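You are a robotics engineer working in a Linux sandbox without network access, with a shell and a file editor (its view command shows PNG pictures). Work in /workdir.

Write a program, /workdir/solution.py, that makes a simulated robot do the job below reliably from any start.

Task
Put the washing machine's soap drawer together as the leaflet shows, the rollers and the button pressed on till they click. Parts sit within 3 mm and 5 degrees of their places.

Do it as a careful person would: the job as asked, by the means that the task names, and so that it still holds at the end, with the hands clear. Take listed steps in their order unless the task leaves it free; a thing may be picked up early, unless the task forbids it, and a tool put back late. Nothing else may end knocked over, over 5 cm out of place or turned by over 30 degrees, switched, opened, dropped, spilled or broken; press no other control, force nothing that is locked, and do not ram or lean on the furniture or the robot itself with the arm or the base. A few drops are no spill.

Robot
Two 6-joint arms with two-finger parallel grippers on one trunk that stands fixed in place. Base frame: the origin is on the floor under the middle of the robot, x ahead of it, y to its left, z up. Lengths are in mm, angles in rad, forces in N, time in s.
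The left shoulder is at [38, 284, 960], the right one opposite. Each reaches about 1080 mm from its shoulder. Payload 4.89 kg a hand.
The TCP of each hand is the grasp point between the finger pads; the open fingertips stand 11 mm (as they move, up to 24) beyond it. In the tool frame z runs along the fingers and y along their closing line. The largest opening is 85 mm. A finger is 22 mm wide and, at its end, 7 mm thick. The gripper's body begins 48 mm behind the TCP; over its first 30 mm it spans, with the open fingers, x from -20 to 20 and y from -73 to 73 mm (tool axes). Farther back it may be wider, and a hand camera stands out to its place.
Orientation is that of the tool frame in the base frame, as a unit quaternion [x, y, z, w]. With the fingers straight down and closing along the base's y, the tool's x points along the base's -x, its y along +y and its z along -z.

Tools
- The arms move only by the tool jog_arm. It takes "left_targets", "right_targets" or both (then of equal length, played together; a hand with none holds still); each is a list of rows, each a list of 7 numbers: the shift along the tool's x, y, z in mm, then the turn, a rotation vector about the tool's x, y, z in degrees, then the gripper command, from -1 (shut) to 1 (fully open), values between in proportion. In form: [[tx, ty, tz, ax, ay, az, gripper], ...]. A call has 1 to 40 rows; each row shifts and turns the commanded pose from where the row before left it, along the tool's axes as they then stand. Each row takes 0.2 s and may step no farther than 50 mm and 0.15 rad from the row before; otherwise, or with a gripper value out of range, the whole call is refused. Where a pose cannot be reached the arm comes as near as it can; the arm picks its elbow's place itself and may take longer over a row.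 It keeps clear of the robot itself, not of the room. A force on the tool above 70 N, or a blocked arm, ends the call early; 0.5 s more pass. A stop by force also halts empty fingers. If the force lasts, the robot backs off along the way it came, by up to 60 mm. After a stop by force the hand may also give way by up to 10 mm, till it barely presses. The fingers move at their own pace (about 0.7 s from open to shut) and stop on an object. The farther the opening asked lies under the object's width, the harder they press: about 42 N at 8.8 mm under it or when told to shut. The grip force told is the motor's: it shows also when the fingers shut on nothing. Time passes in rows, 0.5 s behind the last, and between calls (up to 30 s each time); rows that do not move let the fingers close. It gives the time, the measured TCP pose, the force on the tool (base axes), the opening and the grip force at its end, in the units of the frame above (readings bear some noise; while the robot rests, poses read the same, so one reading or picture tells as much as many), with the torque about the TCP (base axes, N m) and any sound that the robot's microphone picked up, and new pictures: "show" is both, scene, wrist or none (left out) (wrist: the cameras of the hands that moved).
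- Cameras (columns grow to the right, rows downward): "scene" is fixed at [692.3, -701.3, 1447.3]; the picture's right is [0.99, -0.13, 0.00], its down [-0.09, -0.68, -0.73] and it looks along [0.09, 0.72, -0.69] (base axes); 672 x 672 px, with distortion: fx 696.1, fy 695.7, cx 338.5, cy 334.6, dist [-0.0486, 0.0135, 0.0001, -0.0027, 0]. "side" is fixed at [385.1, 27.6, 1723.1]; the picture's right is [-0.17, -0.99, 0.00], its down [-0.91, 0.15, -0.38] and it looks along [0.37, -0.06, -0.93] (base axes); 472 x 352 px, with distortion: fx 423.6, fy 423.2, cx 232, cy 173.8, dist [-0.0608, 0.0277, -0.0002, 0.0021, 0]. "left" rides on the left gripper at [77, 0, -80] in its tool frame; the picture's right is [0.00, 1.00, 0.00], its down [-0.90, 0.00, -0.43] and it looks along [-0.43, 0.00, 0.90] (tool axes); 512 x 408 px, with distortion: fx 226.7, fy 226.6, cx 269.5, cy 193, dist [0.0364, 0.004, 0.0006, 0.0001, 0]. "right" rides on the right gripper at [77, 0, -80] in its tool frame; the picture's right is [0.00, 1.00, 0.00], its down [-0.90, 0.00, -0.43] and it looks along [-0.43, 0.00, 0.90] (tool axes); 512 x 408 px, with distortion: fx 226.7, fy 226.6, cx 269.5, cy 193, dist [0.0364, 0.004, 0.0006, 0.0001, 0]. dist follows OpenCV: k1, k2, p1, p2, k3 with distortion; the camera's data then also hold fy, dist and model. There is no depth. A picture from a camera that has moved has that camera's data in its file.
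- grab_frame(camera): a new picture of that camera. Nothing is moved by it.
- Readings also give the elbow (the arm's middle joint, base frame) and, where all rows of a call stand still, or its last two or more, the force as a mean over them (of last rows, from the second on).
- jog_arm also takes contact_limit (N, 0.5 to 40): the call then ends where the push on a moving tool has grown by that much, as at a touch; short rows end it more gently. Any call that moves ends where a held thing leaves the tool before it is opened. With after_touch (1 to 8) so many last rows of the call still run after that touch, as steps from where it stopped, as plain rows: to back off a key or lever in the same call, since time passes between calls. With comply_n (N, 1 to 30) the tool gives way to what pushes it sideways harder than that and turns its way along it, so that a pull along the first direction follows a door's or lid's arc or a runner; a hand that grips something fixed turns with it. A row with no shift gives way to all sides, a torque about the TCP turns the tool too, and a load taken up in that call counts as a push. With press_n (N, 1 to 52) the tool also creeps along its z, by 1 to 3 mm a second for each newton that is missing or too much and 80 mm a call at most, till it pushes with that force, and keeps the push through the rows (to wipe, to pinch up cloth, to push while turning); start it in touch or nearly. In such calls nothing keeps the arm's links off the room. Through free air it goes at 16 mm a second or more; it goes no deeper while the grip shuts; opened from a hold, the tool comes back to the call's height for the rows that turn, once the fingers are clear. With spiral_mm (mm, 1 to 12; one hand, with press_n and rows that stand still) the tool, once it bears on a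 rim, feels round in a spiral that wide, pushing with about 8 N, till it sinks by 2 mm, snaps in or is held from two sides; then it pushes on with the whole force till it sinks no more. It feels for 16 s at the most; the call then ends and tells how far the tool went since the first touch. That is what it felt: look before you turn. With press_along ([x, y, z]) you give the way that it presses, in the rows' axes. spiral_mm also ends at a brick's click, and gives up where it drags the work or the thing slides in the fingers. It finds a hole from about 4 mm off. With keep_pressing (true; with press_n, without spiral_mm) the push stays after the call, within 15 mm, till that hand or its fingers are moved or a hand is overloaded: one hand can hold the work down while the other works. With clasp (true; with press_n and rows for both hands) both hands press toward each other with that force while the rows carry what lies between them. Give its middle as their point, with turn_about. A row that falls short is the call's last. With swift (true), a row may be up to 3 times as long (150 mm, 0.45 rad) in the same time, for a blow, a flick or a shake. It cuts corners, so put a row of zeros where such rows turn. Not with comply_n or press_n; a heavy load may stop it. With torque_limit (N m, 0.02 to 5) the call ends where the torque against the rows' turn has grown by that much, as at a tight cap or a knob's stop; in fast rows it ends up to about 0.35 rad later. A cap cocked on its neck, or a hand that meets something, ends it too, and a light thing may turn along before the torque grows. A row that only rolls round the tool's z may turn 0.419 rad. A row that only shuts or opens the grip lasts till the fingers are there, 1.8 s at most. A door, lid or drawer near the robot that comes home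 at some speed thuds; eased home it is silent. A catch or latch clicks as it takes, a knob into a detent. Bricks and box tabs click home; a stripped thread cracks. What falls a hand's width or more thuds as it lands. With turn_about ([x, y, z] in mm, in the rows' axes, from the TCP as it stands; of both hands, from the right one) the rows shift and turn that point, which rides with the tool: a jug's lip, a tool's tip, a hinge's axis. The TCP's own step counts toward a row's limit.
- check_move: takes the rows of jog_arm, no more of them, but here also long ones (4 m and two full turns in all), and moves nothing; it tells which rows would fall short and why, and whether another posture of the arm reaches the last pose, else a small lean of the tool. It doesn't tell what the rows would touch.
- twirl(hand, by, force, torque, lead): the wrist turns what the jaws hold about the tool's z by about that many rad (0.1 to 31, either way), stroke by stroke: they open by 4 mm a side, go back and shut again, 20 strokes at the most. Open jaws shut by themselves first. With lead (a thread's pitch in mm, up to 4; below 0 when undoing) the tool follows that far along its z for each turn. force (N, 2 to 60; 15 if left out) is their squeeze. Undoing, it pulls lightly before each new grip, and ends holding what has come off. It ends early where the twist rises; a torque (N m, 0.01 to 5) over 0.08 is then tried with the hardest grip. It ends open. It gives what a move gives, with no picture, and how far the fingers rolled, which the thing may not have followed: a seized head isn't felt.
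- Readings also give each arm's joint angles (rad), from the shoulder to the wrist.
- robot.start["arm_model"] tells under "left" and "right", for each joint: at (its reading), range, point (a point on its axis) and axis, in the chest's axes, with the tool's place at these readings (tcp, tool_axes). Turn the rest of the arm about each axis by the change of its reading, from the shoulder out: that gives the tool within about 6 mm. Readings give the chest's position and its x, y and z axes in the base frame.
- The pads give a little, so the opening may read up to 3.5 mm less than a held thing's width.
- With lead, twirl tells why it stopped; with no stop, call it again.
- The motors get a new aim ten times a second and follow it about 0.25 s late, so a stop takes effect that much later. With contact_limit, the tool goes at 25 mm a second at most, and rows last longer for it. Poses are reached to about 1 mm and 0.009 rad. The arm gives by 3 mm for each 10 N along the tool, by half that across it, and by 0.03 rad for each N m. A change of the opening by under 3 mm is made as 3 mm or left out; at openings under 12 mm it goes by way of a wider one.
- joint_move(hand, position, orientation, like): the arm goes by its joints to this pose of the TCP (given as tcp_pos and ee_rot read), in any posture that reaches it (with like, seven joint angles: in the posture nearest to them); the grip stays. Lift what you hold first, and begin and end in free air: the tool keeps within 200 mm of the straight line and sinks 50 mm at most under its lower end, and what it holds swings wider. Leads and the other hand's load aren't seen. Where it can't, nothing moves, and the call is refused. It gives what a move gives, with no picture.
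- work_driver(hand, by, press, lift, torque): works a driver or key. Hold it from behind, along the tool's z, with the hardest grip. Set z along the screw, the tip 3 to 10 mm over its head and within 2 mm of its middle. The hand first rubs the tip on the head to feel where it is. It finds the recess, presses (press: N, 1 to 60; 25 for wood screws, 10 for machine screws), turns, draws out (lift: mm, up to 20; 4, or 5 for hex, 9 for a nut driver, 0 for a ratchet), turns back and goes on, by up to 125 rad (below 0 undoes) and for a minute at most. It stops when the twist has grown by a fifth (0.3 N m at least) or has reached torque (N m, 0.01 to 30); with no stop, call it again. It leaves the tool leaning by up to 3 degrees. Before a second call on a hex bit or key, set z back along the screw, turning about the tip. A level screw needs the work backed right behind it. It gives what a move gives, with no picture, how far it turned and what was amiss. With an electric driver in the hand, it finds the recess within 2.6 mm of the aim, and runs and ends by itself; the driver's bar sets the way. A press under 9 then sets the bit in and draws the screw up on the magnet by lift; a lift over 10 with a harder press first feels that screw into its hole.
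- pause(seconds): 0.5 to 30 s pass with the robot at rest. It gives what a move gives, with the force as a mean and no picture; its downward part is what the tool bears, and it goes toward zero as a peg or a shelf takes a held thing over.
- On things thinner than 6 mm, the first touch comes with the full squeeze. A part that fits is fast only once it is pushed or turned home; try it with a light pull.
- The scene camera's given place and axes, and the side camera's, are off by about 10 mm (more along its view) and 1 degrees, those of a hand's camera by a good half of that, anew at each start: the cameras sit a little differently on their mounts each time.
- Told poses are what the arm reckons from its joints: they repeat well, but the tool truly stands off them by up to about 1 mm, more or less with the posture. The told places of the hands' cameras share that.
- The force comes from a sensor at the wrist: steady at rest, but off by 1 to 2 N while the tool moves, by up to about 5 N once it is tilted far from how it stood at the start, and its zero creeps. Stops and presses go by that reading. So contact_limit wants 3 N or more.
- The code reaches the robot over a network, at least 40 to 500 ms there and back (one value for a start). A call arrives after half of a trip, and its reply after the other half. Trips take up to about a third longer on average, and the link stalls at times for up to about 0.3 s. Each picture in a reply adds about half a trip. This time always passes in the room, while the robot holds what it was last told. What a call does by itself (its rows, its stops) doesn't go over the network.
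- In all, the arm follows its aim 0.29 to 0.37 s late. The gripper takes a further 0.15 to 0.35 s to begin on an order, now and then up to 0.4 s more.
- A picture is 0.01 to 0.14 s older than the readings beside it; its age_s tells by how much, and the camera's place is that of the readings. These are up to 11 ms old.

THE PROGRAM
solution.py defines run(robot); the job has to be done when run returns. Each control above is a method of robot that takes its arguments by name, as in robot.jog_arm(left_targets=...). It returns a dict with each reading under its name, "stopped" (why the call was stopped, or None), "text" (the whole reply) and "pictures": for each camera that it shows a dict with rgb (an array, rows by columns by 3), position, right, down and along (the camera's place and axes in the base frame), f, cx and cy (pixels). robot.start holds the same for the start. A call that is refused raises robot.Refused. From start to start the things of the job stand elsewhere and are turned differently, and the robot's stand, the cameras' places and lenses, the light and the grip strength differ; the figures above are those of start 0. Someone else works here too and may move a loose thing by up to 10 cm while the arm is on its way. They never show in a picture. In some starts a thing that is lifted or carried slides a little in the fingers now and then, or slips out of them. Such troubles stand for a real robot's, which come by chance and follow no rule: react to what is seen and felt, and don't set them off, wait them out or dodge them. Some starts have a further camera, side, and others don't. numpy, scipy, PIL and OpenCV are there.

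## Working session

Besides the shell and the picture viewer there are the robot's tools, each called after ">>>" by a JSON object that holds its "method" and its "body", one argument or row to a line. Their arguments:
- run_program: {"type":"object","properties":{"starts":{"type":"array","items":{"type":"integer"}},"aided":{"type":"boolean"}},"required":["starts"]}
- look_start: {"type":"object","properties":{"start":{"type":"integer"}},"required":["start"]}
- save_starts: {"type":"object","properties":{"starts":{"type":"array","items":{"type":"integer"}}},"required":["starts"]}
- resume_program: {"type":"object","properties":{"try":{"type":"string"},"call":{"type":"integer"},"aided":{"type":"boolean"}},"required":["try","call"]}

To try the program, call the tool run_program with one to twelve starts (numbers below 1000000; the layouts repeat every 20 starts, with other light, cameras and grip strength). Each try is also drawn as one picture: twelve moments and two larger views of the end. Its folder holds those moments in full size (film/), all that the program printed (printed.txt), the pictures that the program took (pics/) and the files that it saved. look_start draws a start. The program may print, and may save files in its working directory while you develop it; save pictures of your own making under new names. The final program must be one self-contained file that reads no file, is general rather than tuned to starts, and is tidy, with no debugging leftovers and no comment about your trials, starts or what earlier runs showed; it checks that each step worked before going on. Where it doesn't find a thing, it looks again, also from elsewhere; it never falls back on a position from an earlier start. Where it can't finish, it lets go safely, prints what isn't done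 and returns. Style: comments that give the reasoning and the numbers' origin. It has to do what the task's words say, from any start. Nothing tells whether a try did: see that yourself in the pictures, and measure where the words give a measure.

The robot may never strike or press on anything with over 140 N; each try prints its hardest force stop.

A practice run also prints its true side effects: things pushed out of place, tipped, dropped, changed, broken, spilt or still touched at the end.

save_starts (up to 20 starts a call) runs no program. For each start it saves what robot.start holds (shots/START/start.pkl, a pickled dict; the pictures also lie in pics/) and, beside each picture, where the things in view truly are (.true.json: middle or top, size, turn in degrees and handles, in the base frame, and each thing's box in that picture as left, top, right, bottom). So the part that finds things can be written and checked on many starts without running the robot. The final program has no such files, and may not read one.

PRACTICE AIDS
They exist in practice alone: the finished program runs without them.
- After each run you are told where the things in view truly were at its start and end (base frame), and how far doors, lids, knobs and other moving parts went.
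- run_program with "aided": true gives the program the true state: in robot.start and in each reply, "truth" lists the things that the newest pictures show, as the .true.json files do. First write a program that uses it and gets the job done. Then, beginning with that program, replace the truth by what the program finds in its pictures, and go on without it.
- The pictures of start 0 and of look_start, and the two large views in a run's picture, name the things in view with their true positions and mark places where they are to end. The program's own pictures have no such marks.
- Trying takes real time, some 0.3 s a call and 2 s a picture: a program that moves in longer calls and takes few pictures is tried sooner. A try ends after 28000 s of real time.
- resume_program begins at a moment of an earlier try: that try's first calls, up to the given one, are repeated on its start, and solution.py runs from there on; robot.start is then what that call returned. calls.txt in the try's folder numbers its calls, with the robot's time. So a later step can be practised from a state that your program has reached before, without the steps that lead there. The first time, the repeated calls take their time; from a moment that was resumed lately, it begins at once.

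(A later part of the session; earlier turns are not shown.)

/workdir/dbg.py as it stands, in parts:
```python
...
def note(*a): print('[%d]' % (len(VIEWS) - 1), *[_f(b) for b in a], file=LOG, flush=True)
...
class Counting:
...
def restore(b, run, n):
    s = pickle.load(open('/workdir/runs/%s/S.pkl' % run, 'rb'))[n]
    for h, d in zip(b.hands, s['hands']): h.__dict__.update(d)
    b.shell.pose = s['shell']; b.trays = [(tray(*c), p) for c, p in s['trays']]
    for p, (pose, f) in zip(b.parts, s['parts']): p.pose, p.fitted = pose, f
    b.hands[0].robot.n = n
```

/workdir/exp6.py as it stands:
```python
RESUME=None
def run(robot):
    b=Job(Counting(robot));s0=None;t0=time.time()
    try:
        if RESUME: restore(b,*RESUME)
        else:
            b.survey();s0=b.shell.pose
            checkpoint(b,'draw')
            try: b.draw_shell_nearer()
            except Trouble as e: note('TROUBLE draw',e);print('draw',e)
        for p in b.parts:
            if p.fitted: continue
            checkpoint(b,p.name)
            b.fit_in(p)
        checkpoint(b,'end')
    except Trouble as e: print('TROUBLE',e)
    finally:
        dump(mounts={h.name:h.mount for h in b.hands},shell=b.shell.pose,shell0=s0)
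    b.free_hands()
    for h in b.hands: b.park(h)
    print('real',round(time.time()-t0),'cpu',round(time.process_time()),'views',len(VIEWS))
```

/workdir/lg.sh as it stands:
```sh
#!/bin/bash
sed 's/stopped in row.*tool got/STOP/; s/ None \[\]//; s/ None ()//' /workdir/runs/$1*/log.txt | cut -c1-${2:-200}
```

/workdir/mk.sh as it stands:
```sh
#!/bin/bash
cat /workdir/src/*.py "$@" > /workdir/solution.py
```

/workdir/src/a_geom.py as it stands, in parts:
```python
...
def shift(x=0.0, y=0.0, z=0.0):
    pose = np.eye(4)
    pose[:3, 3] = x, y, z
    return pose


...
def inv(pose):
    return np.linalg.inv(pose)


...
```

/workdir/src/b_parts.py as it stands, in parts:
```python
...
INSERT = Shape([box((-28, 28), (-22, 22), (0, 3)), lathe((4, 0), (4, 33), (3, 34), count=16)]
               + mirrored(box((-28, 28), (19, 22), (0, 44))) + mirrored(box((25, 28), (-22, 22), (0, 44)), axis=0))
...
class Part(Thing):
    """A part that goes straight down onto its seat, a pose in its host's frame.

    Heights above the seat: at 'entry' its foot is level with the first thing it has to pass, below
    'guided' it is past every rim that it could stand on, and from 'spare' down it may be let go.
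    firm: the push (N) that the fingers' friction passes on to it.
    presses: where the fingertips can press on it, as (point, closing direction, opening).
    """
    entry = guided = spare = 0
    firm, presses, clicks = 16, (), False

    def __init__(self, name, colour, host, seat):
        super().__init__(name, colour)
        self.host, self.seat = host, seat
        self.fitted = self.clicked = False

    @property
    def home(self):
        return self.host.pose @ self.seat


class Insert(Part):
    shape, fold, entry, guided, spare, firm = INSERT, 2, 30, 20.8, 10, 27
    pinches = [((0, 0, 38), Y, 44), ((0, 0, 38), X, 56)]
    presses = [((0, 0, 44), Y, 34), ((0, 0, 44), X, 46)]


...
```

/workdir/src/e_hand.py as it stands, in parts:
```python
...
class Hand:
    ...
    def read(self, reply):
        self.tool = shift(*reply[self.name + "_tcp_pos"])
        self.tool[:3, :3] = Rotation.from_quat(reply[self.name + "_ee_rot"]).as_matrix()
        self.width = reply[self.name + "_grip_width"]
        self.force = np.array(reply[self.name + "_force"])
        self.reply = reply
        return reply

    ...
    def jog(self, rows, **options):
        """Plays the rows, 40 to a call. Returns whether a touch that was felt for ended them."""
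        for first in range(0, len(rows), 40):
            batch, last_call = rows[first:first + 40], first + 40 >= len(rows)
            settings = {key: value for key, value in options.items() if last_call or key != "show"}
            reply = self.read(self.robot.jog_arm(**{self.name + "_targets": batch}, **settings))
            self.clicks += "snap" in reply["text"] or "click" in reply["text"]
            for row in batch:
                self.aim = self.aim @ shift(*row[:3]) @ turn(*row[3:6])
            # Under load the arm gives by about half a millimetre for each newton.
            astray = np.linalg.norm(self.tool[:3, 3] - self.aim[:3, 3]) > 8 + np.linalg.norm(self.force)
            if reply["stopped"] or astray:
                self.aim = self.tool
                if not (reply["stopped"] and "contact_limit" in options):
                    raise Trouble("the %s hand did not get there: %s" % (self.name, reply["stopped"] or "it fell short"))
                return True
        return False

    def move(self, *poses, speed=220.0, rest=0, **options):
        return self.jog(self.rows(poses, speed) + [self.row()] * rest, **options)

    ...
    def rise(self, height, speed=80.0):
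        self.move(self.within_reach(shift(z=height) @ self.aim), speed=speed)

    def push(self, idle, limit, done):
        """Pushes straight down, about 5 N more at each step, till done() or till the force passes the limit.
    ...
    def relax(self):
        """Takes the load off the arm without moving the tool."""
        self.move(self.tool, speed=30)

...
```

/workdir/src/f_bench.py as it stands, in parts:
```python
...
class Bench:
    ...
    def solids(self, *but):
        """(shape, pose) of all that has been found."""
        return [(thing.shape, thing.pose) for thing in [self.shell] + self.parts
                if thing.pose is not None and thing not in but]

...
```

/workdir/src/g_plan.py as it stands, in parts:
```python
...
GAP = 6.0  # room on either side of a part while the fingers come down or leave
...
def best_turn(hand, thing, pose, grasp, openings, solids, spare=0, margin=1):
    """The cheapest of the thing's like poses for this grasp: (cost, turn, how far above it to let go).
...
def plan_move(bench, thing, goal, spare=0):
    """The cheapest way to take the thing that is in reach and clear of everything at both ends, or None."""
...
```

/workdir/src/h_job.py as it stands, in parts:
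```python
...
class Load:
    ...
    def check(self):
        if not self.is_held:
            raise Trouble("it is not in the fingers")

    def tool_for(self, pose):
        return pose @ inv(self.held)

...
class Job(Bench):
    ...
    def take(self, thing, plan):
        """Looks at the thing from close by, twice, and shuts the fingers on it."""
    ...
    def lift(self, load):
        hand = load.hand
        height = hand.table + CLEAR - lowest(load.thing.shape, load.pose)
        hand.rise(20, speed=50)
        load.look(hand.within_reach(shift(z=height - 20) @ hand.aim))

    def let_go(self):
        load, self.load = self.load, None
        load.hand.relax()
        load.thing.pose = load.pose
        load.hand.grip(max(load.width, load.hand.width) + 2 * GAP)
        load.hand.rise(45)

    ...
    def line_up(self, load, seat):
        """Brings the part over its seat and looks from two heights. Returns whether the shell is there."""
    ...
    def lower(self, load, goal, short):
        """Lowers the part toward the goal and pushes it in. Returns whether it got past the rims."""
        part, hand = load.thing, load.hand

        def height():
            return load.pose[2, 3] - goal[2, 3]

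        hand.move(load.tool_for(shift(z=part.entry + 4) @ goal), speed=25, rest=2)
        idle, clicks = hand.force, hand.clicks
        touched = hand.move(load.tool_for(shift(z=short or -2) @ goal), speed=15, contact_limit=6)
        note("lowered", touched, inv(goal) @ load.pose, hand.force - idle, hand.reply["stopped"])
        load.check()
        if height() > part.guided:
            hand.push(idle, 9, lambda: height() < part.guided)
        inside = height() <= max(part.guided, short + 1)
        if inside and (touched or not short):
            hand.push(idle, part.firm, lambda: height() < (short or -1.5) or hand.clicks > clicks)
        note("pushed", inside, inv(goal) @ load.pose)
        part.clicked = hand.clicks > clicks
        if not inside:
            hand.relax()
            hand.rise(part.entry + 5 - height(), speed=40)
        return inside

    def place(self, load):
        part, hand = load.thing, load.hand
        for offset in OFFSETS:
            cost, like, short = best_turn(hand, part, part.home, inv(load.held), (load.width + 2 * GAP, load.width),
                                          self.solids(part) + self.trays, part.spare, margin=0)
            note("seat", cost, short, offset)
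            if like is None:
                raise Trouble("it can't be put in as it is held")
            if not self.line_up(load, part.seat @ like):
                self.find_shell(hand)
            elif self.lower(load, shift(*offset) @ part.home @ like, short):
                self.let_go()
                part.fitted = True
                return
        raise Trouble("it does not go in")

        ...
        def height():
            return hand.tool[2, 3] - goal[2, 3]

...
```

View /workdir/runs/014_start103/film.png

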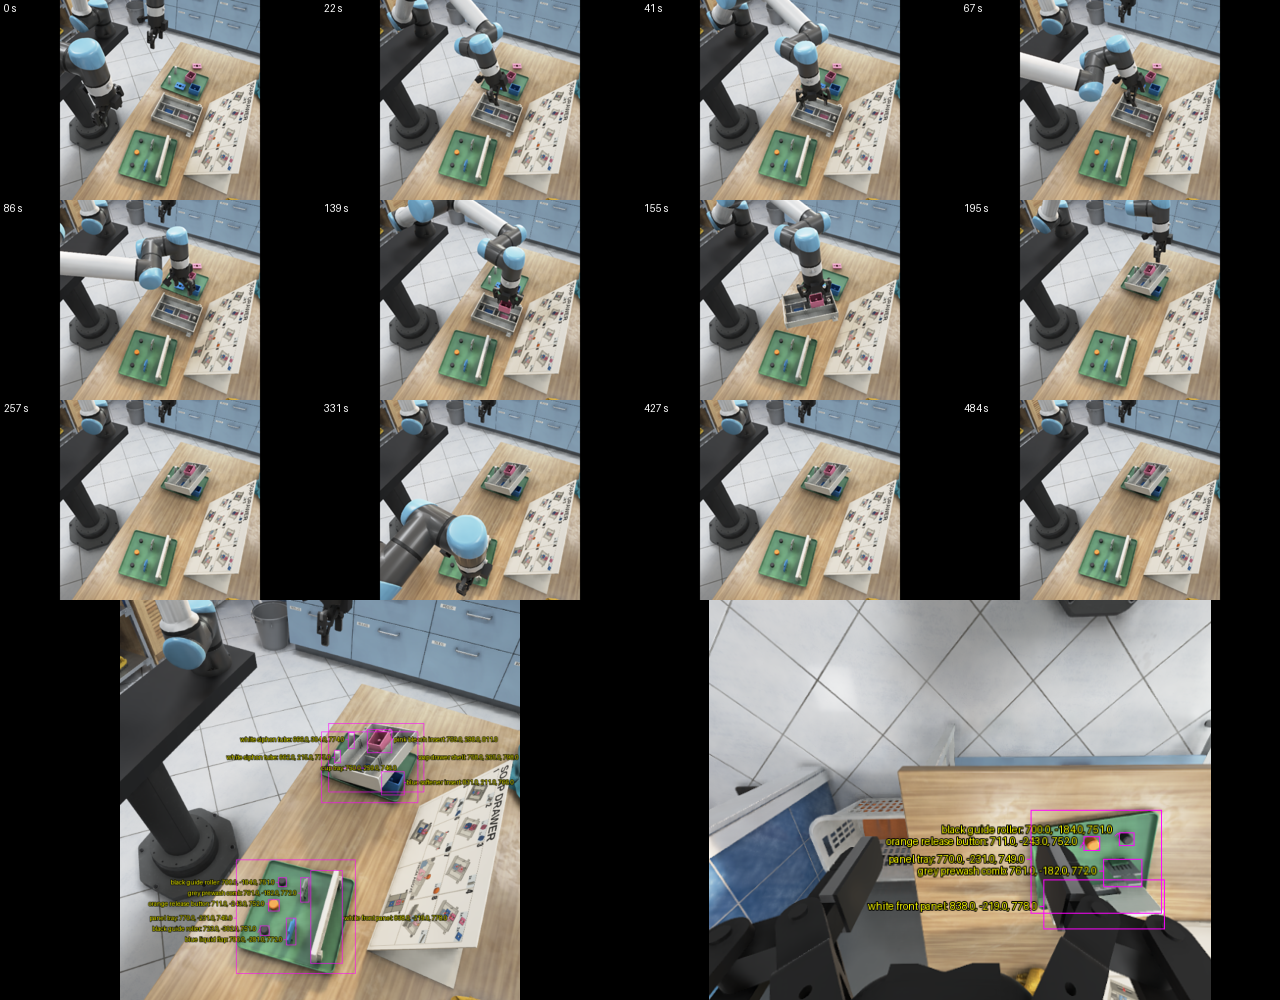

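```bash
cd /workdir && for r in 014_start109 014_start104 014_start118; do echo "#### $r"; grep -E "=====|lowered|pushed|pressed|inspect|TROUBLE|met|draw|look for|touch" runs/$r/log.txt | sed 's/stopped in row.*tool got/STOP/' | cut -c1-170; done
```

```text
#### 014_start109
[25] checkpoint 28 draw
[25] draw 24.63 <812.78 -30.92 740.82 yaw -4.59 rv [0. 0.]> 1.16
[30] ===== pink insert left 2.73 <-2.7 0.0 57.1 yaw 0.0 lean [ 0. -8.]>
[35] lowered True <0.66 -0.07 19.75 yaw 0.06 rv [-0.08 -0.32]> [-0.2  0.2  0.4] STOP
[35] pushed True <1.55 -0.84 0.27 yaw -0.07 rv [-0.28 -0.67]>
[37] inspect 0.90 0.98 490 [ 0.81 -0.6   0.09 -0.06 -0.15  0.02]
[37] ===== blue insert left 1.59 <-0.0 0.0 55.8 yaw 0.0 lean [ 0. -0.]>
[42] lowered True <-0.68 -0.17 19.17 yaw -0.03 rv [0.11 0.02]> [ 0.1 -0.4 -1.2] STOP
[42] pushed True <0.81 -0.51 8.87 yaw -0.03 rv [-0.21 -0.68]>
[44] inspect 0.89 0.99 464 [ 0.76 -0.39  9.12 -0.02 -0.31 -0.04]
[45] touch left <763.7 -26.6 811.8 yaw -4.5 lean [ 0. -0.]> 8.40
[45] pressed -0.90 [-2.3  0.7 36.1] 0
[45] TROUBLE blue insert the left hand did not get there: stopped in row 4 (left hand): the held thing left the tool; the commanded pose is now the measured one
[47] inspect 0.89 1.00 452 [ 0.81 -0.32  0.62 -1.28  0.26 -0.14]
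[47] ===== tube in the pink insert left 1.92 <-2.1 0.0 69.3 yaw 0.0 lean [ 0. -8.]>
[52] lowered False <0.99 -0.11 0.60 yaw 0.09 rv [-0.21 -0.18]> [-1.3  0.4  3.1] None
[52] pushed True <1.42 -0.19 0.52 yaw 0.10 rv [-0.12 -0.74]>
[54] inspect 0.90 0.92 250 [ 0.58 -0.23  0.11 -0.22  0.02 -0.16]
[54] ===== tube in the blue insert left 0.72 <-0.0 0.0 68.0 yaw 0.0 lean [ 0. -0.]>
[59] lowered False <-0.03 -0.13 0.55 yaw 0.09 rv [-0.17  0.19]> [-0.7 -0.6  4.1] None
[59] pushed True <-0.03 -0.13 0.55 yaw 0.09 rv [-0.17  0.19]>
[61] inspect 0.90 0.89 197 [ 0.29  0.01  0.57 -0.25 -0.02  0.07]
[61] ===== pink cover left 5.49 <-0.0 2.4 27.0 yaw -90.0 lean [-8. -0.]>
[66] lowered False <0.57 0.18 5.12 yaw 0.09 rv [-0.05  0.  ]> [-0.7  0.6  0. ] None
[66] pushed True <0.57 0.18 5.12 yaw 0.09 rv [-0.05  0.  ]>
[68] inspect 0.81 1.00 288 [ 0.5  -0.31  1.23  0.33 -0.43  0.09]
[68] ===== blue cover left 2.52 <-0.0 0.0 27.8 yaw 0.0 lean [ 0. -0.]>
[73] lowered False <0.21 -0.06 4.99 yaw 0.12 rv [-0.17 -0.24]> [-0.3 -0.1  0. ] None
[73] pushed True <0.21 -0.06 4.99 yaw 0.12 rv [-0.17 -0.24]>
[75] inspect 0.91 0.99 254 [ 0.59  0.15  0.86 -0.19 -0.44  0.16]
[75] ===== comb right 1.48 <-0.0 0.0 60.8 yaw -90.0 lean [-0. -0.]>
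[80] lowered False <-0.92 0.72 -0.09 yaw 0.20 rv [-0.22  0.12]> [-1.2 -0.2  4. ] None
[80] pushed True <-1.36 0.45 -0.29 yaw 0.21 rv [-0.55  0.43]>
[82] inspect 0.96 1.00 119 [ 0.44 -0.65  0.25 -0.47 -0.16 -0.17]
[82] ===== flap right 2.80 <-0.0 1.7 62.1 yaw -90.0 lean [-8. -0.]>
[87] lowered True <-0.34 0.42 0.78 yaw -0.01 rv [ 0.25 -0.1 ]> [-0.6 -0.6  1.1] STOP
[87] pushed True <-0.69 0.12 0.40 yaw -0.04 rv [-0.5   0.28]>
[89] inspect 0.85 0.96 182 [ 0.42  0.11 -0.11  0.   -0.29  0.05]
[89] ===== left roller left 6.36 <-9.3 0.0 30.8 yaw 0.0 lean [  0. -24.]>
[94] lowered True <0.39 0.11 9.36 yaw 0.11 rv [ 0.3  -0.03]> [ 0.4  0.6 -0.9] STOP
[94] pushed True <0.28 0.44 0.66 yaw 0.01 rv [ 0.26 -0.61]>
[96] inspect 0.75 1.00 173 [ 0.21  0.6   2.96 -1.23  0.02  0.21]
[97] touch right <740.0 -104.2 804.3 yaw -3.9 lean [-0.  0.]> -0.36
[97] touch left <918.2 52.5 803.4 yaw -3.9 lean [ -1.1 -16. ]> 1.24
[97] pressed -0.96 [-2.5  2.1 28.4] 1
[99] inspect 0.94 0.97 174 [ 0.13  0.2   0.14 -0.04 -0.63  0.05]
[99] ===== right roller right 2.63 <-0.0 0.0 28.4 yaw 0.0 lean [ 0. -0.]>
[104] lowered True <-0.50 0.11 1.44 yaw 0.31 rv [-0.31 -0.04]> [0.2 0.5 0.4] STOP
[104] pushed True <-0.02 0.06 0.04 yaw 0.31 rv [-0.62 -0.21]>
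[106] inspect 0.91 1.00 164 [ 0.03 -0.01  0.61  0.79 -0.81  0.1 ]
[106] ===== button right 2.79 <-5.3 0.0 28.4 yaw 0.0 lean [  0. -16.]>
[111] lowered True <0.50 0.01 1.69 yaw 0.08 rv [0.09 0.17]> [-0.6 -0.2  1.6] STOP
[111] pushed True <0.88 0.07 1.46 yaw -0.03 rv [ 0.04 -0.52]>
[113] inspect 0.86 0.96 172 [ 0.4   0.13  1.44  0.05 -0.34 -0.18]
[114] touch right <909.3 -37.4 818.6 yaw 26.2 lean [  7.1 -14.4]> 1.17
[114] pressed -0.53 [-2.9 -0.2 28.9] 1
[116] inspect 0.88 0.99 173 [-0.09 -0.08  0.79  0.23 -0.27  0.05]
[116] ===== panel right 2.78 <-4.5 -0.0 78.5 yaw 90.0 lean [ 0. -0.]>
[121] lowered False <0.44 0.28 -0.09 yaw -0.07 rv [ 0.37 -0.  ]> [-0.5  1.1  3.9] None
[121] pushed True <0.54 0.06 -0.19 yaw -0.07 rv [ 0.2  -0.01]>
[123] inspect 0.95 0.83 240 [ 0.53 -1.23 -0.69  1.76 -0.15 -0.14]
#### 014_start104
[25] checkpoint 28 draw
[25] ===== pink insert left 1.28 <-0.0 0.0 55.8 yaw 0.0 lean [ 0. -0.]>
[30] lowered True <-0.08 0.05 19.72 yaw 0.08 rv [ 0.04 -0.1 ]> [ 0.1 -0.2  0. ] STOP
[30] pushed True <0.92 -0.44 0.01 yaw 0.08 rv [-0.16 -0.46]>
[32] inspect 0.84 1.00 452 [ 0.53 -0.45  0.39  0.05  0.27 -0.02]
[32] ===== blue insert left 1.25 <-0.0 0.0 55.8 yaw 0.0 lean [ 0. -0.]>
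[37] lowered True <0.31 -0.34 18.95 yaw 0.17 rv [0.08 0.05]> [ 0.6  0.  -1.9] STOP
[37] pushed True <1.14 -0.25 -0.45 yaw 0.17 rv [ 0.   -0.42]>
[39] inspect 0.87 0.96 452 [ 0.72 -0.04  0.2   0.03 -0.04  0.19]
[39] ===== tube in the pink insert left 0.72 <-0.0 0.0 68.0 yaw 0.0 lean [ 0. -0.]>
[44] lowered True <-0.26 0.67 0.83 yaw 0.14 rv [0.22 0.43]> [0.1 0.4 1. ] STOP
[44] pushed True <0.24 0.63 0.82 yaw 0.14 rv [0.08 0.04]>
[46] inspect 0.80 0.92 197 [ 0.32  0.15  0.58  0.25 -0.1   0.49]
[46] ===== tube in the blue insert left 0.72 <-0.0 0.0 68.0 yaw 0.0 lean [ 0. -0.]>
[51] lowered False <0.32 -0.20 0.93 yaw -0.04 rv [-0.06 -0.11]> [-0.5  0.6  3.9] None
[51] pushed True <0.54 -0.27 0.93 yaw -0.04 rv [-0.06 -0.11]>
[53] inspect 0.79 0.90 194 [ 0.55 -0.43  0.19  0.1  -0.07 -0.13]
[53] ===== pink cover left 2.51 <-0.0 0.0 27.8 yaw 0.0 lean [ 0. -0.]>
[58] lowered False <-0.01 0.50 4.97 yaw -0.09 rv [ 0.41 -0.07]> [-0.1 -0.5  0.8] None
[58] pushed True <-0.01 0.50 4.97 yaw -0.09 rv [ 0.41 -0.07]>
[60] inspect 0.93 0.97 255 [ 0.19  0.25  1.45 -0.23 -0.41 -0.05]
[60] ===== blue cover left 2.50 <-0.0 0.0 27.8 yaw 0.0 lean [ 0. -0.]>
[65] lowered False <-0.13 0.17 5.45 yaw -0.31 rv [-0.1   0.03]> [ 0.5  0.1 -0.2] None
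[65] pushed True <-0.13 0.17 5.45 yaw -0.31 rv [-0.1   0.03]>
[67] inspect 0.92 0.96 254 [-0.16 -0.13  1.82 -0.82  0.78 -0.35]
[68] touch left <797.5 56.4 816.9 yaw -9.6 lean [ 0. -0.]> 1.33
[68] pressed 1.03 [-2.5  0.2 27.3] 0
[70] inspect 0.87 0.96 254 [-0.18 -0.24  1.62 -0.73  0.37 -0.46]
[70] ===== comb right 2.02 <-0.0 1.7 62.1 yaw -90.0 lean [-8. -0.]>
[75] lowered False <-0.72 -0.16 0.11 yaw -0.12 rv [-0.07  0.17]> [-1.  -0.6  4.4] None
[75] pushed True <-1.01 -0.37 -0.08 yaw -0.05 rv [-0.32  0.24]>
[77] inspect 0.86 0.94 129 [ 0.44 -0.25  0.17  0.27  0.04 -0.01]
[77] ===== flap right 1.31 <-0.0 0.0 60.8 yaw -90.0 lean [-0. -0.]>
[82] lowered True <-0.01 0.63 1.58 yaw 0.14 rv [ 0.02 -0.04]> [-0.3  0.   0.9] STOP
[82] pushed True <-0.53 -0.04 1.28 yaw 0.14 rv [-0.73  0.14]>
[84] inspect 0.97 0.96 112 [ 0.08 -0.94  0.73 -1.46  0.48 -0.09]
[84] ===== left roller right 1.61 <-0.0 0.0 28.4 yaw 0.0 lean [ 0. -0.]>
[89] lowered True <0.31 -0.19 1.79 yaw -0.12 rv [0.15 0.03]> [-0.5  0.   1.6] STOP
[89] pushed True <0.46 -0.04 0.69 yaw -0.11 rv [-0.   -0.15]>
[91] inspect 0.94 0.97 155 [ 0.02  0.04  0.76  1.68 -0.39 -0.1 ]
[91] ===== right roller right 1.53 <-0.0 0.0 28.4 yaw 0.0 lean [ 0. -0.]>
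[96] lowered True <0.38 -0.23 11.07 yaw 0.02 rv [ 0.05 -0.36]> [0.  0.4 0.1] STOP
[96] pushed True <0.71 -0.30 1.37 yaw 0.03 rv [-0.17 -0.62]>
[98] inspect 0.73 0.83 153 [ 0.18  0.24 -0.04  2.67 -1.   -0.01]
[98] ===== button right 1.17 <-0.0 0.0 28.3 yaw 0.0 lean [ 0. -0.]>
[103] lowered True <0.16 0.28 2.36 yaw 0.03 rv [ 0.05 -0.26]> [0.2 0.  1.2] STOP
[103] pushed True <0.22 0.44 2.06 yaw 0.03 rv [-0.06 -0.27]>
[105] inspect 0.74 0.72 156 [-0.11  0.13  2.88  0.02 -1.53 -0.38]
[106] touch right <660.1 80.4 815.9 yaw 34.6 lean [-0. -0.]> 1.34
[106] pressed -0.16 [-4.3 -3.2 30.5] 1
[108] inspect 0.74 0.95 163 [-0.37 -0.29  1.79  1.03 -0.48 -0.59]
[108] ===== panel right 4.31 <-4.5 5.3 80.6 yaw -90.0 lean [-16.  -0.]>
[113] lowered True <-0.69 -1.19 6.27 yaw 0.03 rv [-0.38  0.05]> [-0.1  0.2 -2.1] STOP
[113] pushed True <-1.18 -0.23 2.35 yaw 0.02 rv [-0.3   0.14]>
[115] inspect 0.82 0.99 327 [ 0.43 -0.62  0.8   1.17  0.78  0.1 ]
#### 014_start118
[25] checkpoint 28 draw
[25] draw 24.98 <798.17 -26.09 739.55 yaw -5.52 rv [0. 0.]> 1.13
[30] ===== pink insert left 2.28 <-2.7 0.0 57.1 yaw 0.0 lean [ 0. -8.]>
[35] lowered True <-0.21 -0.06 19.18 yaw 0.11 rv [-0.03  0.06]> [-0.3  0.6 -0.1] STOP
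[35] pushed True <1.02 -0.30 -0.28 yaw 0.22 rv [-0.12 -0.75]>
[37] inspect 0.82 1.00 462 [ 0.42 -0.24  0.16 -0.29  0.11  0.27]
[37] ===== blue insert left 2.34 <-2.7 0.0 57.1 yaw 0.0 lean [ 0. -8.]>
[42] lowered True <0.38 0.17 19.23 yaw 0.00 rv [-0.06 -0.11]> [-0.3 -0.9 -0.3] STOP
[42] pushed True <1.76 -0.85 -0.15 yaw -0.01 rv [-0.14 -0.68]>
[44] inspect 0.90 0.99 493 [ 1.13 -0.82  0.08 -0.08 -0.55  0.04]
[44] ===== tube in the pink insert left 1.46 <-2.1 0.0 69.3 yaw 0.0 lean [ 0. -8.]>
[49] lowered False <0.74 -0.31 0.40 yaw -0.17 rv [-0.19 -0.07]> [-0.3 -0.6  2.3] None
[49] pushed True <0.96 -0.31 0.31 yaw -0.17 rv [-0.13 -0.41]>
[51] inspect 0.88 0.93 252 [ 0.27 -0.39  0.31  0.2  -0.26 -1.32]
[51] ===== tube in the blue insert left 0.72 <-0.0 0.0 68.0 yaw 0.0 lean [ 0. -0.]>
[56] lowered True <0.37 -0.40 27.13 yaw -0.23 rv [-0.01 -0.05]> [ 0.5  0.6 -0.8] STOP
[56] pushed True <0.39 0.41 1.92 yaw -0.35 rv [-0.09 -0.29]>
[58] inspect 0.89 0.90 201 [0.24 0.34 0.7  0.07 0.57 0.18]
[58] ===== pink cover left 3.54 <-2.7 0.0 29.1 yaw 0.0 lean [ 0. -8.]>
[63] lowered False <-0.22 0.12 5.07 yaw -0.04 rv [-0.12  0.14]> [-0.2 -1.1  0.2] None
[63] pushed True <-0.22 0.12 5.07 yaw -0.04 rv [-0.12  0.14]>
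[65] inspect 0.83 0.99 265 [-0.02  0.24  1.02 -0.15  0.1   0.06]
[65] ===== blue cover left 2.53 <-0.0 0.0 27.8 yaw 0.0 lean [ 0. -0.]>
[70] lowered False <0.34 0.13 4.97 yaw 0.10 rv [-0.13  0.19]> [-0.2 -0.5  0.8] None
[70] pushed True <0.34 0.13 4.97 yaw 0.10 rv [-0.13  0.19]>
[72] inspect 0.94 0.99 253 [ 0.3   0.01  0.94  0.17  0.58 -0.86]
[72] ===== comb right 1.45 <-0.0 0.0 60.8 yaw -90.0 lean [-0. -0.]>
[77] lowered True <0.06 0.29 0.19 yaw 0.00 rv [0.37 0.16]> [0.7 0.2 0.8] STOP
[77] pushed True <-0.20 -0.17 -0.22 yaw 0.09 rv [-0.53  0.36]>
[79] inspect 0.96 1.00 120 [-0.26 -0.67  0.62 -0.78 -0.67 -0.02]
[79] ===== flap right 2.37 <-0.0 0.0 60.8 yaw -90.0 lean [-0. -0.]>
[84] lowered True <0.14 -0.12 0.19 yaw 0.26 rv [ 0.1  -0.09]> [0. 0. 1.] STOP
[84] pushed True <-0.57 -0.75 -0.10 yaw 0.26 rv [-0.56  0.2 ]>
[86] inspect 0.88 0.97 186 [ 0.58  0.21  0.4  -0.3  -0.49 -0.28]
[86] ===== left roller left 8.23 <-15.0 0.0 27.9 yaw 0.0 lean [  0. -40.]>
[91] lowered True <0.57 0.67 10.52 yaw -0.14 rv [-0.11  0.21]> [-0.7  0.3  0.9] STOP
[91] pushed True <-0.20 0.39 0.67 yaw -0.15 rv [ 0.35 -0.35]>
[93] inspect 0.76 0.89 166 [-0.12 -0.24  0.58 -1.23 -0.06  0.18]
[93] ===== right roller right 2.15 <-0.0 0.0 28.4 yaw 0.0 lean [ 0. -0.]>
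[98] lowered True <0.31 -0.45 10.25 yaw -0.05 rv [-0.15  0.25]> [0.  0.4 0.2] STOP
[98] pushed False <0.38 -0.58 10.15 yaw -0.05 rv [-0.24  0.33]>
[100] lowered True <0.44 -0.12 9.50 yaw -0.08 rv [ 0.08 -0.21]> [-0.1  0.   0. ] STOP
[100] pushed True <0.62 -0.60 1.10 yaw -0.08 rv [-0.48 -0.32]>
[102] inspect 0.94 1.00 161 [ 0.27  0.13  1.87  2.05 -0.62  0.04]
[103] touch left <738.7 59.6 803.3 yaw -5.2 lean [ 0. -0.]> 1.10
[103] touch right <885.7 -123.0 800.3 yaw -5.2 lean [ 0. -0.]> 1.89
[103] pressed 0.19 [-2.5 -0.7 23.8] 1
[105] inspect 0.90 0.98 179 [-0.07 -0.03  1.02 -0.04 -1.07 -0.07]
[105] ===== button right 2.61 <-2.8 0.0 29.6 yaw 0.0 lean [ 0. -8.]>
[110] lowered True <0.27 -0.27 1.48 yaw 0.40 rv [ 0.21 -0.22]> [-0.4  0.2  1.1] STOP
[110] pushed True <1.06 -0.17 1.22 yaw 0.29 rv [ 0.16 -0.92]>
[112] inspect 0.88 0.95 184 [ 0.15 -0.02  2.59  0.24 -1.05 -0.08]
[113] touch right <898.4 -28.1 816.4 yaw 24.8 lean [ 3.4 -7.3]> 2.17
[113] pressed 0.47 [-3.2 -0.7 25.7] 1
[115] inspect 0.86 0.98 184 [ 0.36  0.15  0.31  0.7  -0.62 -0.11]
[115] ===== panel right 1.72 <-4.5 -0.0 78.5 yaw 90.0 lean [ 0. -0.]>
[120] lowered True <0.68 -0.53 49.72 yaw 0.30 rv [ 0.03 -0.12]> [ 0.4 -0.1  0.8] STOP
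[120] pushed True <0.75 -0.03 0.03 yaw 0.30 rv [ 0.2  -0.28]>
[122] inspect 0.87 0.97 242 [-0.3   0.04  0.36  0.13 -0.78 -0.03]
```

```bash
cd /workdir && grep -n -B14 -A22 "TROUBLE blue" runs/014_start109/log.txt | sed 's/stopped in row.*tool got/STOP/' | cut -c1-220; sed -n 60,85p runs/014_start109/calls.txt | cut -c1-200
```

```text
84-[45]    push <763.7 -26.5 820.0 yaw -4.4 lean [-0.4 -0.2]> [-1.2  0.1  3.8] 0 34.40
85-[45]    push <763.6 -26.5 819.9 yaw -4.4 lean [-0.4 -0.2]> [-2.9  1.1  9.7] 0 34.40
86-[45]    push <763.6 -26.6 819.8 yaw -4.4 lean [-0.4 -0.3]> [-3.8  1.4 13.2] 0 34.70
87-[45]    push <763.6 -26.5 819.7 yaw -4.5 lean [-0.5 -0.3]> [-2.   1.5 16.3] 0 34.70
88-[45]    push <764.1 -26.2 819.6 yaw -4.4 lean [-0.1 -0.5]> [-2.7  2.8 21.4] 0 31.60
89-[45]    push <764.2 -26.1 819.4 yaw -4.5 lean [-0.1 -0.5]> [-4.   2.7 24.8] 0 31.60
90-[45]    push <764.0 -25.7 818.6 yaw -4.4 lean [-0.4 -0.4]> [-2.7  2.6 27.1] 0 31.60
91-[45]    push <764.0 -25.8 816.7 yaw -4.5 lean [-0.5 -0.6]> [-3.2  2.2 27.7] 0 31.60
92-[45]    push <764.0 -25.4 814.2 yaw -4.5 lean [-0.5 -0.4]> [-2.5  2.7 28.8] 0 31.60
93-[45]    push <763.8 -25.5 811.3 yaw -4.5 lean [-0.5 -0.7]> [-0.9  2.  28. ] 0 31.60
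94-[45]    push <763.8 -25.5 811.3 yaw -4.5 lean [-0.5 -0.7]> [-0.9  2.  28. ] 0 31.60
95-[45]    push <764.0 -25.7 811.0 yaw -4.4 lean [-0.5 -0.9]> [-1.3  2.1 31.1] 0 31.60
96-[45]    push <764.1 -25.6 810.9 yaw -4.4 lean [-0.5 -0.7]> [-2.3  0.7 36.1] 0 31.90
97-[45] pressed -0.90 [-2.3  0.7 36.1] 0
98:[45] TROUBLE blue insert the left hand did not get there: stopped in row 4 (left hand): the held thing left the tool; the commanded pose is now the measured one
99-[47] shell 0.95 1213 [-0.1  -0.95 -0.04  0.01 -0.05  0.2 ]
100-[47] inspect 0.89 1.00 452 [ 0.81 -0.32  0.62 -1.28  0.26 -0.14]
101-[47] checkpoint 118 tube in the pink insert
102-[47] ===== tube in the pink insert left 1.92 <-2.1 0.0 69.3 yaw 0.0 lean [ 0. -8.]>
103-[48] confirm 0.86 0.91 135 <747.24 273.56 745.77 yaw -0.42 rv [ 0.   -0.01]>
104-[49] confirm 0.87 0.92 132 <746.62 274.01 746.33 yaw 0.73 rv [ 0.   -0.01]>
105-[49] gripped 16.00 [-0.8  1.   1.3] [ 0.46 -0.22 -0.54  0.06 -0.13 -0.21]
106-[50] held 0.93 90 [ 0.16  0.08  0.1  -0.6  -0.27  0.07] 16.00
107-[50] seat 0.49 0 (0 0)
108-[51] held 0.92 90 [ 0.09  0.45  0.01 -0.12  0.1   0.01] 16.00
109-[51] shell 0.96 461 [-0.13  0.58 -0.14 -0.01  0.06 -0.04]
110-[52] held 0.93 90 [-0.06 -0.62  0.16  0.01 -0.11 -0.01] 16.00
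111-[52] shell 0.97 389 [ 0.03 -0.5   0.01  0.01 -0.01  0.01]
112-[52] host 0.90 231 <36.95 -0.44 4.20 yaw -0.16 rv [-0.04 -0.14]>
113-[52] lowered False <0.99 -0.11 0.60 yaw 0.09 rv [-0.21 -0.18]> [-1.3  0.4  3.1] None
114-[52]    push <849.5 -33.9 820.5 yaw -19.4 lean [-3.6 -7.4]> [-1.3  0.4  3.1] 0 16.00
115-[52]    push <849.5 -34.0 820.5 yaw -19.4 lean [-3.6 -7.4]> [-2.3  1.1  7.9] 0 16.00
116-[52]    push <849.5 -34.0 820.5 yaw -19.4 lean [-3.6 -7.5]> [-2.9  1.5 10.8] 0 16.00
117-[52]    push <849.3 -34.0 820.4 yaw -19.4 lean [-3.7 -7.9]> [-2.2  1.5 15.7] 0 16.00
118-[52]    push <849.2 -34.0 820.4 yaw -19.4 lean [-3.7 -8. ]> [-2.8  1.5 18.8] 0 16.00
119-[52] pushed True <1.42 -0.19 0.52 yaw 0.10 rv [-0.12 -0.74]>
120-[54] shell 0.95 1116 [ 1.31 -0.14  0.05 -0.   -0.04 -0.04]
60 206.7 s jog_arm
61 208.1 s jog_arm
62 209.7 s jog_arm
63 211.1 s jog_arm
64 212.5 s jog_arm
65 213.9 s jog_arm
66 215.4 s jog_arm
67 216.8 s jog_arm
68 218.8 s jog_arm
69 220.7 s jog_arm
70 222.4 s jog_arm
71 224.3 s jog_arm
72 226.2 s jog_arm
73 229.5 s jog_arm
74 231.6 s jog_arm
75 233.9 s jog_arm
76 235.7 s jog_arm
77 237.5 s jog_arm
78 239.0 s jog_arm
79 240.6 s jog_arm
80 243.3 s jog_arm
81 246.9 s jog_arm
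82 248.8 s jog_arm
83 251.4 s jog_arm
84 252.9 s jog_arm
85 254.3 s jog_arm
```

```bash
cd /workdir && cat > exp7.py <<'E'
RESUME=("014_start103",28)
def run(robot):
    b=Job(Counting(robot));s0=None
    try:
        restore(b,*RESUME)
        p=b.parts[0]
        plan=plan_move(b,p,p.home,p.spare); hand=plan.hand
        load=b.take(p,plan)
        hand.move(hand.aim,rest=3); note('gripped force',hand.force, hand.reply['text'])
        b.lift(load)
        hand.move(hand.aim,rest=3); note('lifted force',hand.force)
        cost, like, short = best_turn(hand, p, p.home, inv(load.held), (load.width + 2 * GAP, load.width), b.solids(p) + b.trays, p.spare, margin=0)
        b.line_up(load,p.seat@like)
        goal=p.home@like
        hand.move(load.tool_for(shift(z=p.entry + 4) @ goal), speed=25, rest=2); note('idle2',hand.force, hand.reply['text'])
        hand.move(hand.aim,rest=3); note('idle3',hand.force); idle=hand.force
        hand.move(load.tool_for(shift(z=10) @ goal), speed=15, contact_limit=6)
        hand.push(idle,9,lambda:False)
        hand.relax(); note('relaxed',hand.force-idle,inv(goal)@load.pose)
        for k in range(5):
            hand.move(shift(z=2)@hand.aim,speed=20,rest=3); note('up',hand.force-idle,inv(goal)@load.pose,hand.reply[hand.name+'_torque'])
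        hand.move(shift(z=-10)@hand.aim,speed=20,rest=3); note('down',hand.force-idle,inv(goal)@load.pose)
        hand.push(idle,27,lambda:False)
        b.let_go()
    except Trouble as e: print('TROUBLE',e)
E
./mk.sh dbg.py exp7.py && python -c "import solution" && rm -f log.txt
```

```text
(no output)
```

>>> {"method": "resume_program", "body": {
  "try": "014_start103",
  "call": 28
}}

```text
start 103: the program ran to its end; ended at 148 s after 36 calls; force stops 0; side effects: none; picture: runs/015_start103/film.png
truly, at the start (base frame, mm): soap drawer shell middle [797.0, 29.0, 765.0], turned -88.0 degrees; blue softener insert middle [824.0, 215.0, 766.0], turned -90.0 degrees; white siphon tube middle [666.0, 215.0, 774.0], turned -90.0 degrees; blue softener cover middle [736.0, 215.0, 750.0], turned -90.0 degrees; pink bleach insert middle [768.0, 295.0, 766.0], turned 170.0 degrees; white siphon tube middle [666.0, 305.0, 774.0], turned -90.0 degrees; pink bleach cover middle [768.0, 423.0, 747.0], turned -65.0 degrees; blue liquid flap middle [780.0, -281.0, 772.0], turned -79.0 degrees; grey prewash comb middle [761.0, -182.0, 772.0], turned -79.0 degrees; white front panel middle [838.0, -219.0, 778.0], turned -79.0 degrees; black guide roller middle [700.0, -184.0, 751.0], turned -79.0 degrees; black guide roller middle [723.0, -302.0, 751.0], turned -79.0 degrees; orange release button middle [711.0, -243.0, 752.0], turned -79.0 degrees; panel tray middle [770.0, -231.0, 749.0], turned -79.0 degrees; cup tray middle [750.0, 260.0, 746.0], turned -90.0 degrees
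truly, at the end (base frame, mm): soap drawer shell middle [797.0, 29.0, 765.0], turned -88.0 degrees; blue softener insert middle [824.0, 215.0, 766.0], turned -90.0 degrees; white siphon tube middle [666.0, 215.0, 774.0], turned -90.0 degrees; blue softener cover middle [736.0, 215.0, 750.0], turned -90.0 degrees; pink bleach insert middle [834.0, 30.0, 780.0], turned 92.0 degrees; white siphon tube middle [666.0, 305.0, 774.0], turned -90.0 degrees; pink bleach cover middle [768.0, 423.0, 747.0], turned -65.0 degrees; blue liquid flap middle [780.0, -281.0, 772.0], turned -79.0 degrees; grey prewash comb middle [761.0, -182.0, 772.0], turned -79.0 degrees; white front panel middle [838.0, -219.0, 778.0], turned -79.0 degrees; black guide roller middle [700.0, -184.0, 751.0], turned -79.0 degrees; black guide roller middle [723.0, -302.0, 751.0], turned -79.0 degrees; orange release button middle [711.0, -243.0, 752.0], turned -79.0 degrees; soap drawer leaflet middle [1032.0, -27.0, 873.0], turned -88.0 degrees; cup tray middle [750.0, 260.0, 746.0], turned -90.0 degrees; panel tray middle [770.0, -231.0, 749.0], turned -79.0 degrees
```

```bash
cd /workdir && cat runs/015*/log.txt | cut -c1-250
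```

```text
[0] confirm 0.95 0.95 266 <768.55 294.87 744.10 yaw 80.44 rv [ 0.02 -0.01]>
[1] confirm 0.98 0.98 328 <768.53 294.80 744.13 yaw 80.39 rv [ 0.02 -0.02]>
[1] gripped 56.00 [-0.5  0.   0.4] [ 0.18 -0.41  0.47  0.1   0.03  0.05]
[1] gripped force [-0.3 -0.2  0.4] clock: 104.8
left_tcp_pos: [768.7, 294.4, 792.3]
left_ee_rot: [0.083, 0.997, 0.001, 0.0]
left_force: [-0.3, -0.2, 0.4]
left_mean force: [-0.49, -0.14, 0.33]
left_torque: [0.04, 0.0, 0.05]
left_grip_width: 56.0
left_gripper_force: 33.5
left_joint angles: [-0.01, 0.759, 0.0, 1.45, 2.21, 1.573, -0.176]
left_elbow: [353.2, 416.1, 1268.0]
right_tcp_pos: [519.9, -469.8, 1000.1]
right_ee_rot: [0.001, 1.0, 0.001, 0.0]
right_force: [-0.5, -0.4, -0.7]
right_mean force: [-0.41, -0.09, -0.71]
right_torque: [0.05, -0.07, 0.0]
right_grip_width: 85.2
right_gripper_force: 0.1
right_joint angles: [-0.403, -0.052, 0.0, 1.995, 1.941, 1.569, -0.4]
right_elbow: [42.1, -404.9, 1383.9]
left joints allow a turn about the tool's z of: [2.793, -3.142]
chest position: [-0.2, 0.0, 959.9]
chest axes: [[1.0, 0.0, 0.0], [0.0, 1.0, 0.0], [0.0, 0.0, 1.0]]
[2] held 0.93 299 [-0.2   0.06 -0.02  0.14 -0.6  -0.02] 56.00
[2] lifted force [-0.8  0.  -0.9]
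[3] held 0.87 297 [-0.19 -0.34 -0.2   0.01  0.42  0.02] 56.00
[3] shell 0.78 700 [-0.35 -0.11 -0.03  0.01 -0.03  0.08]
[4] held 0.89 298 [ 0.29  0.31  0.02  0.02 -0.04  0.19] 56.00
[4] shell 0.69 566 [ 0.21 -0.02 -0.04  0.    0.    0.04]
[4] idle2 [-0.4 -0.3 -0.5] clock: 116.7
left_tcp_pos: [833.9, 30.2, 825.9]
left_ee_rot: [0.692, 0.722, 0.004, -0.001]
left_force: [-0.4, -0.3, -0.5]
left_mean force: [-0.44, -0.26, -0.42]
left_torque: [0.05, -0.05, 0.03]
left_grip_width: 56.0
left_gripper_force: 33.7
left_joint angles: [0.314, 1.08, 0.0, 0.728, 1.808, 1.578, -1.216]
left_elbow: [415.0, 298.0, 1160.0]
right_tcp_pos: [519.7, -469.7, 1000.0]
right_ee_rot: [0.001, 1.0, 0.001, -0.001]
right_force: [-0.5, -0.1, -0.5]
right_mean force: [-0.11, 0.07, -0.49]
right_torque: [0.01, -0.07, 0.0]
right_grip_width: 85.2
right_gripper_force: 0.1
right_joint angles: [-0.403, -0.052, 0.0, 1.995, 1.941, 1.569, -0.4]
right_elbow: [42.1, -404.9, 1383.9]
left joints allow a turn about the tool's z of: [1.745, -4.189]
chest position: [-0.2, 0.0, 959.9]
chest axes: [[1.0, 0.0, 0.0], [0.0, 1.0, 0.0], [0.0, 0.0, 1.0]]
[4] idle3 [-0.5 -0.4 -0.5]
[4]    push <833.7 30.5 812.4 yaw -87.6 lean [ 0.4 -0.2]> [0.2 0.1 2.2] 0 56.00
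[4]    push <833.6 30.5 812.4 yaw -87.6 lean [ 0.4 -0.2]> [-1.   0.7  5.3] 0 56.00
[4]    push <833.6 30.5 812.4 yaw -87.6 lean [ 0.4 -0.2]> [-1.9  1.4 10.2] 0 56.00
[4] relaxed [-0.7  0.5  1. ] <-0.02 0.36 20.58 yaw -0.25 rv [ 0.12 -0.06]>
[4] up [ 0.2  0.2 -2.8] <0.11 0.15 21.48 yaw -0.25 rv [ 0.11 -0.23]> (0.02 -0.14 0.03)
[4] up [ 0.5  0.2 -3.8] <0.40 0.04 23.58 yaw -0.25 rv [ 0.11 -0.23]> (0.03 -0.07 0.02)
[4] up [ 0.2  0.  -3.3] <0.60 0.03 25.48 yaw -0.25 rv [ 0.11 -0.23]> (0.07 -0.14 0.04)
[4] up [ 0.2  0.1 -3.4] <0.35 1.05 27.28 yaw -0.25 rv [ 0.11 -0.23]> (0.05 -0.13 0.02)
[4] up [ 0.7  0.2 -3.2] <-0.37 0.58 29.58 yaw -0.25 rv [ 0.11 -0.23]> (0.03 -0.06 0.01)
[4] down [ 0.4  0.3 -0.2] <0.08 0.45 20.48 yaw -0.25 rv [ 0.12 -0.06]>
[4]    push <833.7 30.6 812.3 yaw -87.6 lean [ 0.4 -0.2]> [ 0.4  0.3 -0.2] 0 56.00
[4]    push <833.6 30.6 812.3 yaw -87.6 lean [ 0.4 -0.2]> [-0.1  0.8  3.3] 0 56.00
[4]    push <833.6 30.6 812.3 yaw -87.6 lean [ 0.4 -0.2]> [-1.9  1.4  9. ] 0 56.00
[4]    push <833.9 30.4 810.7 yaw -87.6 lean [ 0.4 -0.2]> [-1.3  1.5 10.2] 0 56.00
[4]    push <834.0 30.5 809.2 yaw -87.6 lean [ 0.3 -0.4]> [-1.6 -0.4 13.2] 0 56.00
[4]    push <833.9 30.5 809.1 yaw -87.6 lean [ 0.2 -0.5]> [-0.1  0.2 16.2] 0 56.00
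[4]    push <833.9 30.5 809.1 yaw -87.6 lean [ 0.3 -0.6]> [-1.4  0.8 20.9] 0 56.00
[4]    push <833.8 30.3 807.6 yaw -87.6 lean [ 0.3 -0.6]> [-1.7  0.9 21.9] 0 56.00
[4]    push <833.6 30.4 806.1 yaw -87.6 lean [ 0.3 -0.6]> [-1.7  0.9 22.2] 0 56.00
[4]    push <833.6 30.3 806.0 yaw -87.6 lean [ 0.3 -0.6]> [-3.1  1.7 27.5] 0 56.00
```

```bash
cd /workdir && python - <<'E'
p='src/h_job.py'
s=open(p).read()
old=s[s.index("        hand.move(load.tool_for(shift(z=part.entry + 4) @ goal), speed=25, rest=2)"):s.index("    def place(self, load):")]
new='''        hand.move(load.tool_for(shift(z=part.entry + 4) @ goal), speed=25, rest=3)
        idle, clicks = hand.force, hand.clicks
        touched = hand.move(load.tool_for(shift(z=short or -2) @ goal), speed=15, contact_limit=6)
        note("lowered", touched, inv(goal) @ load.pose, hand.force - idle, hand.reply["stopped"])
        load.check()
        if height() > part.guided:
            hand.push(idle, part.probe, lambda: height() < part.guided)
        if height() > max(part.guided, short + 1) and not self.is_wedged(hand, idle):
            note("on a rim", inv(goal) @ load.pose)
            hand.rise(part.entry + 5 - height(), speed=40)
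            return False
        if touched or not short:
            hand.push(idle, part.firm, lambda: height() < (short or -1.5) or hand.clicks > clicks)
        note("pushed", inv(goal) @ load.pose)
        part.clicked = hand.clicks > clicks
        return True

    def is_wedged(self, hand, idle):
        """Whether the held part sticks in the shell. If so, the shell's weight (3 N) is felt on a slight lift."""
        hand.relax()
        hand.move(shift(z=3.5) @ hand.aim, speed=20, rest=3)
        wedged = hand.force[2] - idle[2] < -1.6
        note("wedged?", hand.force - idle)
        if wedged:
            hand.move(shift(z=-3.5) @ hand.aim, speed=20, rest=1)
        return wedged

'''
s=s.replace(old,new)
open(p,'w').write(s)
p='src/b_parts.py'
s=open(p).read()
s=s.replace('''    firm: the push (N) that the fingers' friction passes on to it.
''','''    probe, firm: the pushes (N) with which it is tried above 'guided', and driven in below. The
    fingers' friction passes on no more than the latter.
''')
s=s.replace("    firm, presses, clicks = 16, (), False","    probe, firm, presses, clicks = 9, 16, (), False")
s=s.replace("shape, fold, entry, guided, spare, firm = INSERT, 2, 30, 20.8, 10, 27","shape, fold, entry, guided, spare, probe, firm = INSERT, 2, 30, 20.5, 10, 20, 27")
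open(p,'w').write(s)
p='src/e_hand.py'
s=open(p).read()
s=s.replace('''            self.clicks += "snap"''','''            if reply["stopped"] and "contact_limit" not in options: note("stopped", reply["stopped"], self.tool, self.width, [l for l in reply["text"].split("\\n") if "heard" in l])
            self.clicks += "snap"''')
open(p,'w').write(s)
E
./mk.sh dbg.py exp6.py && python -c "import solution" && rm -f log.txt
```

```text
(no output)
```

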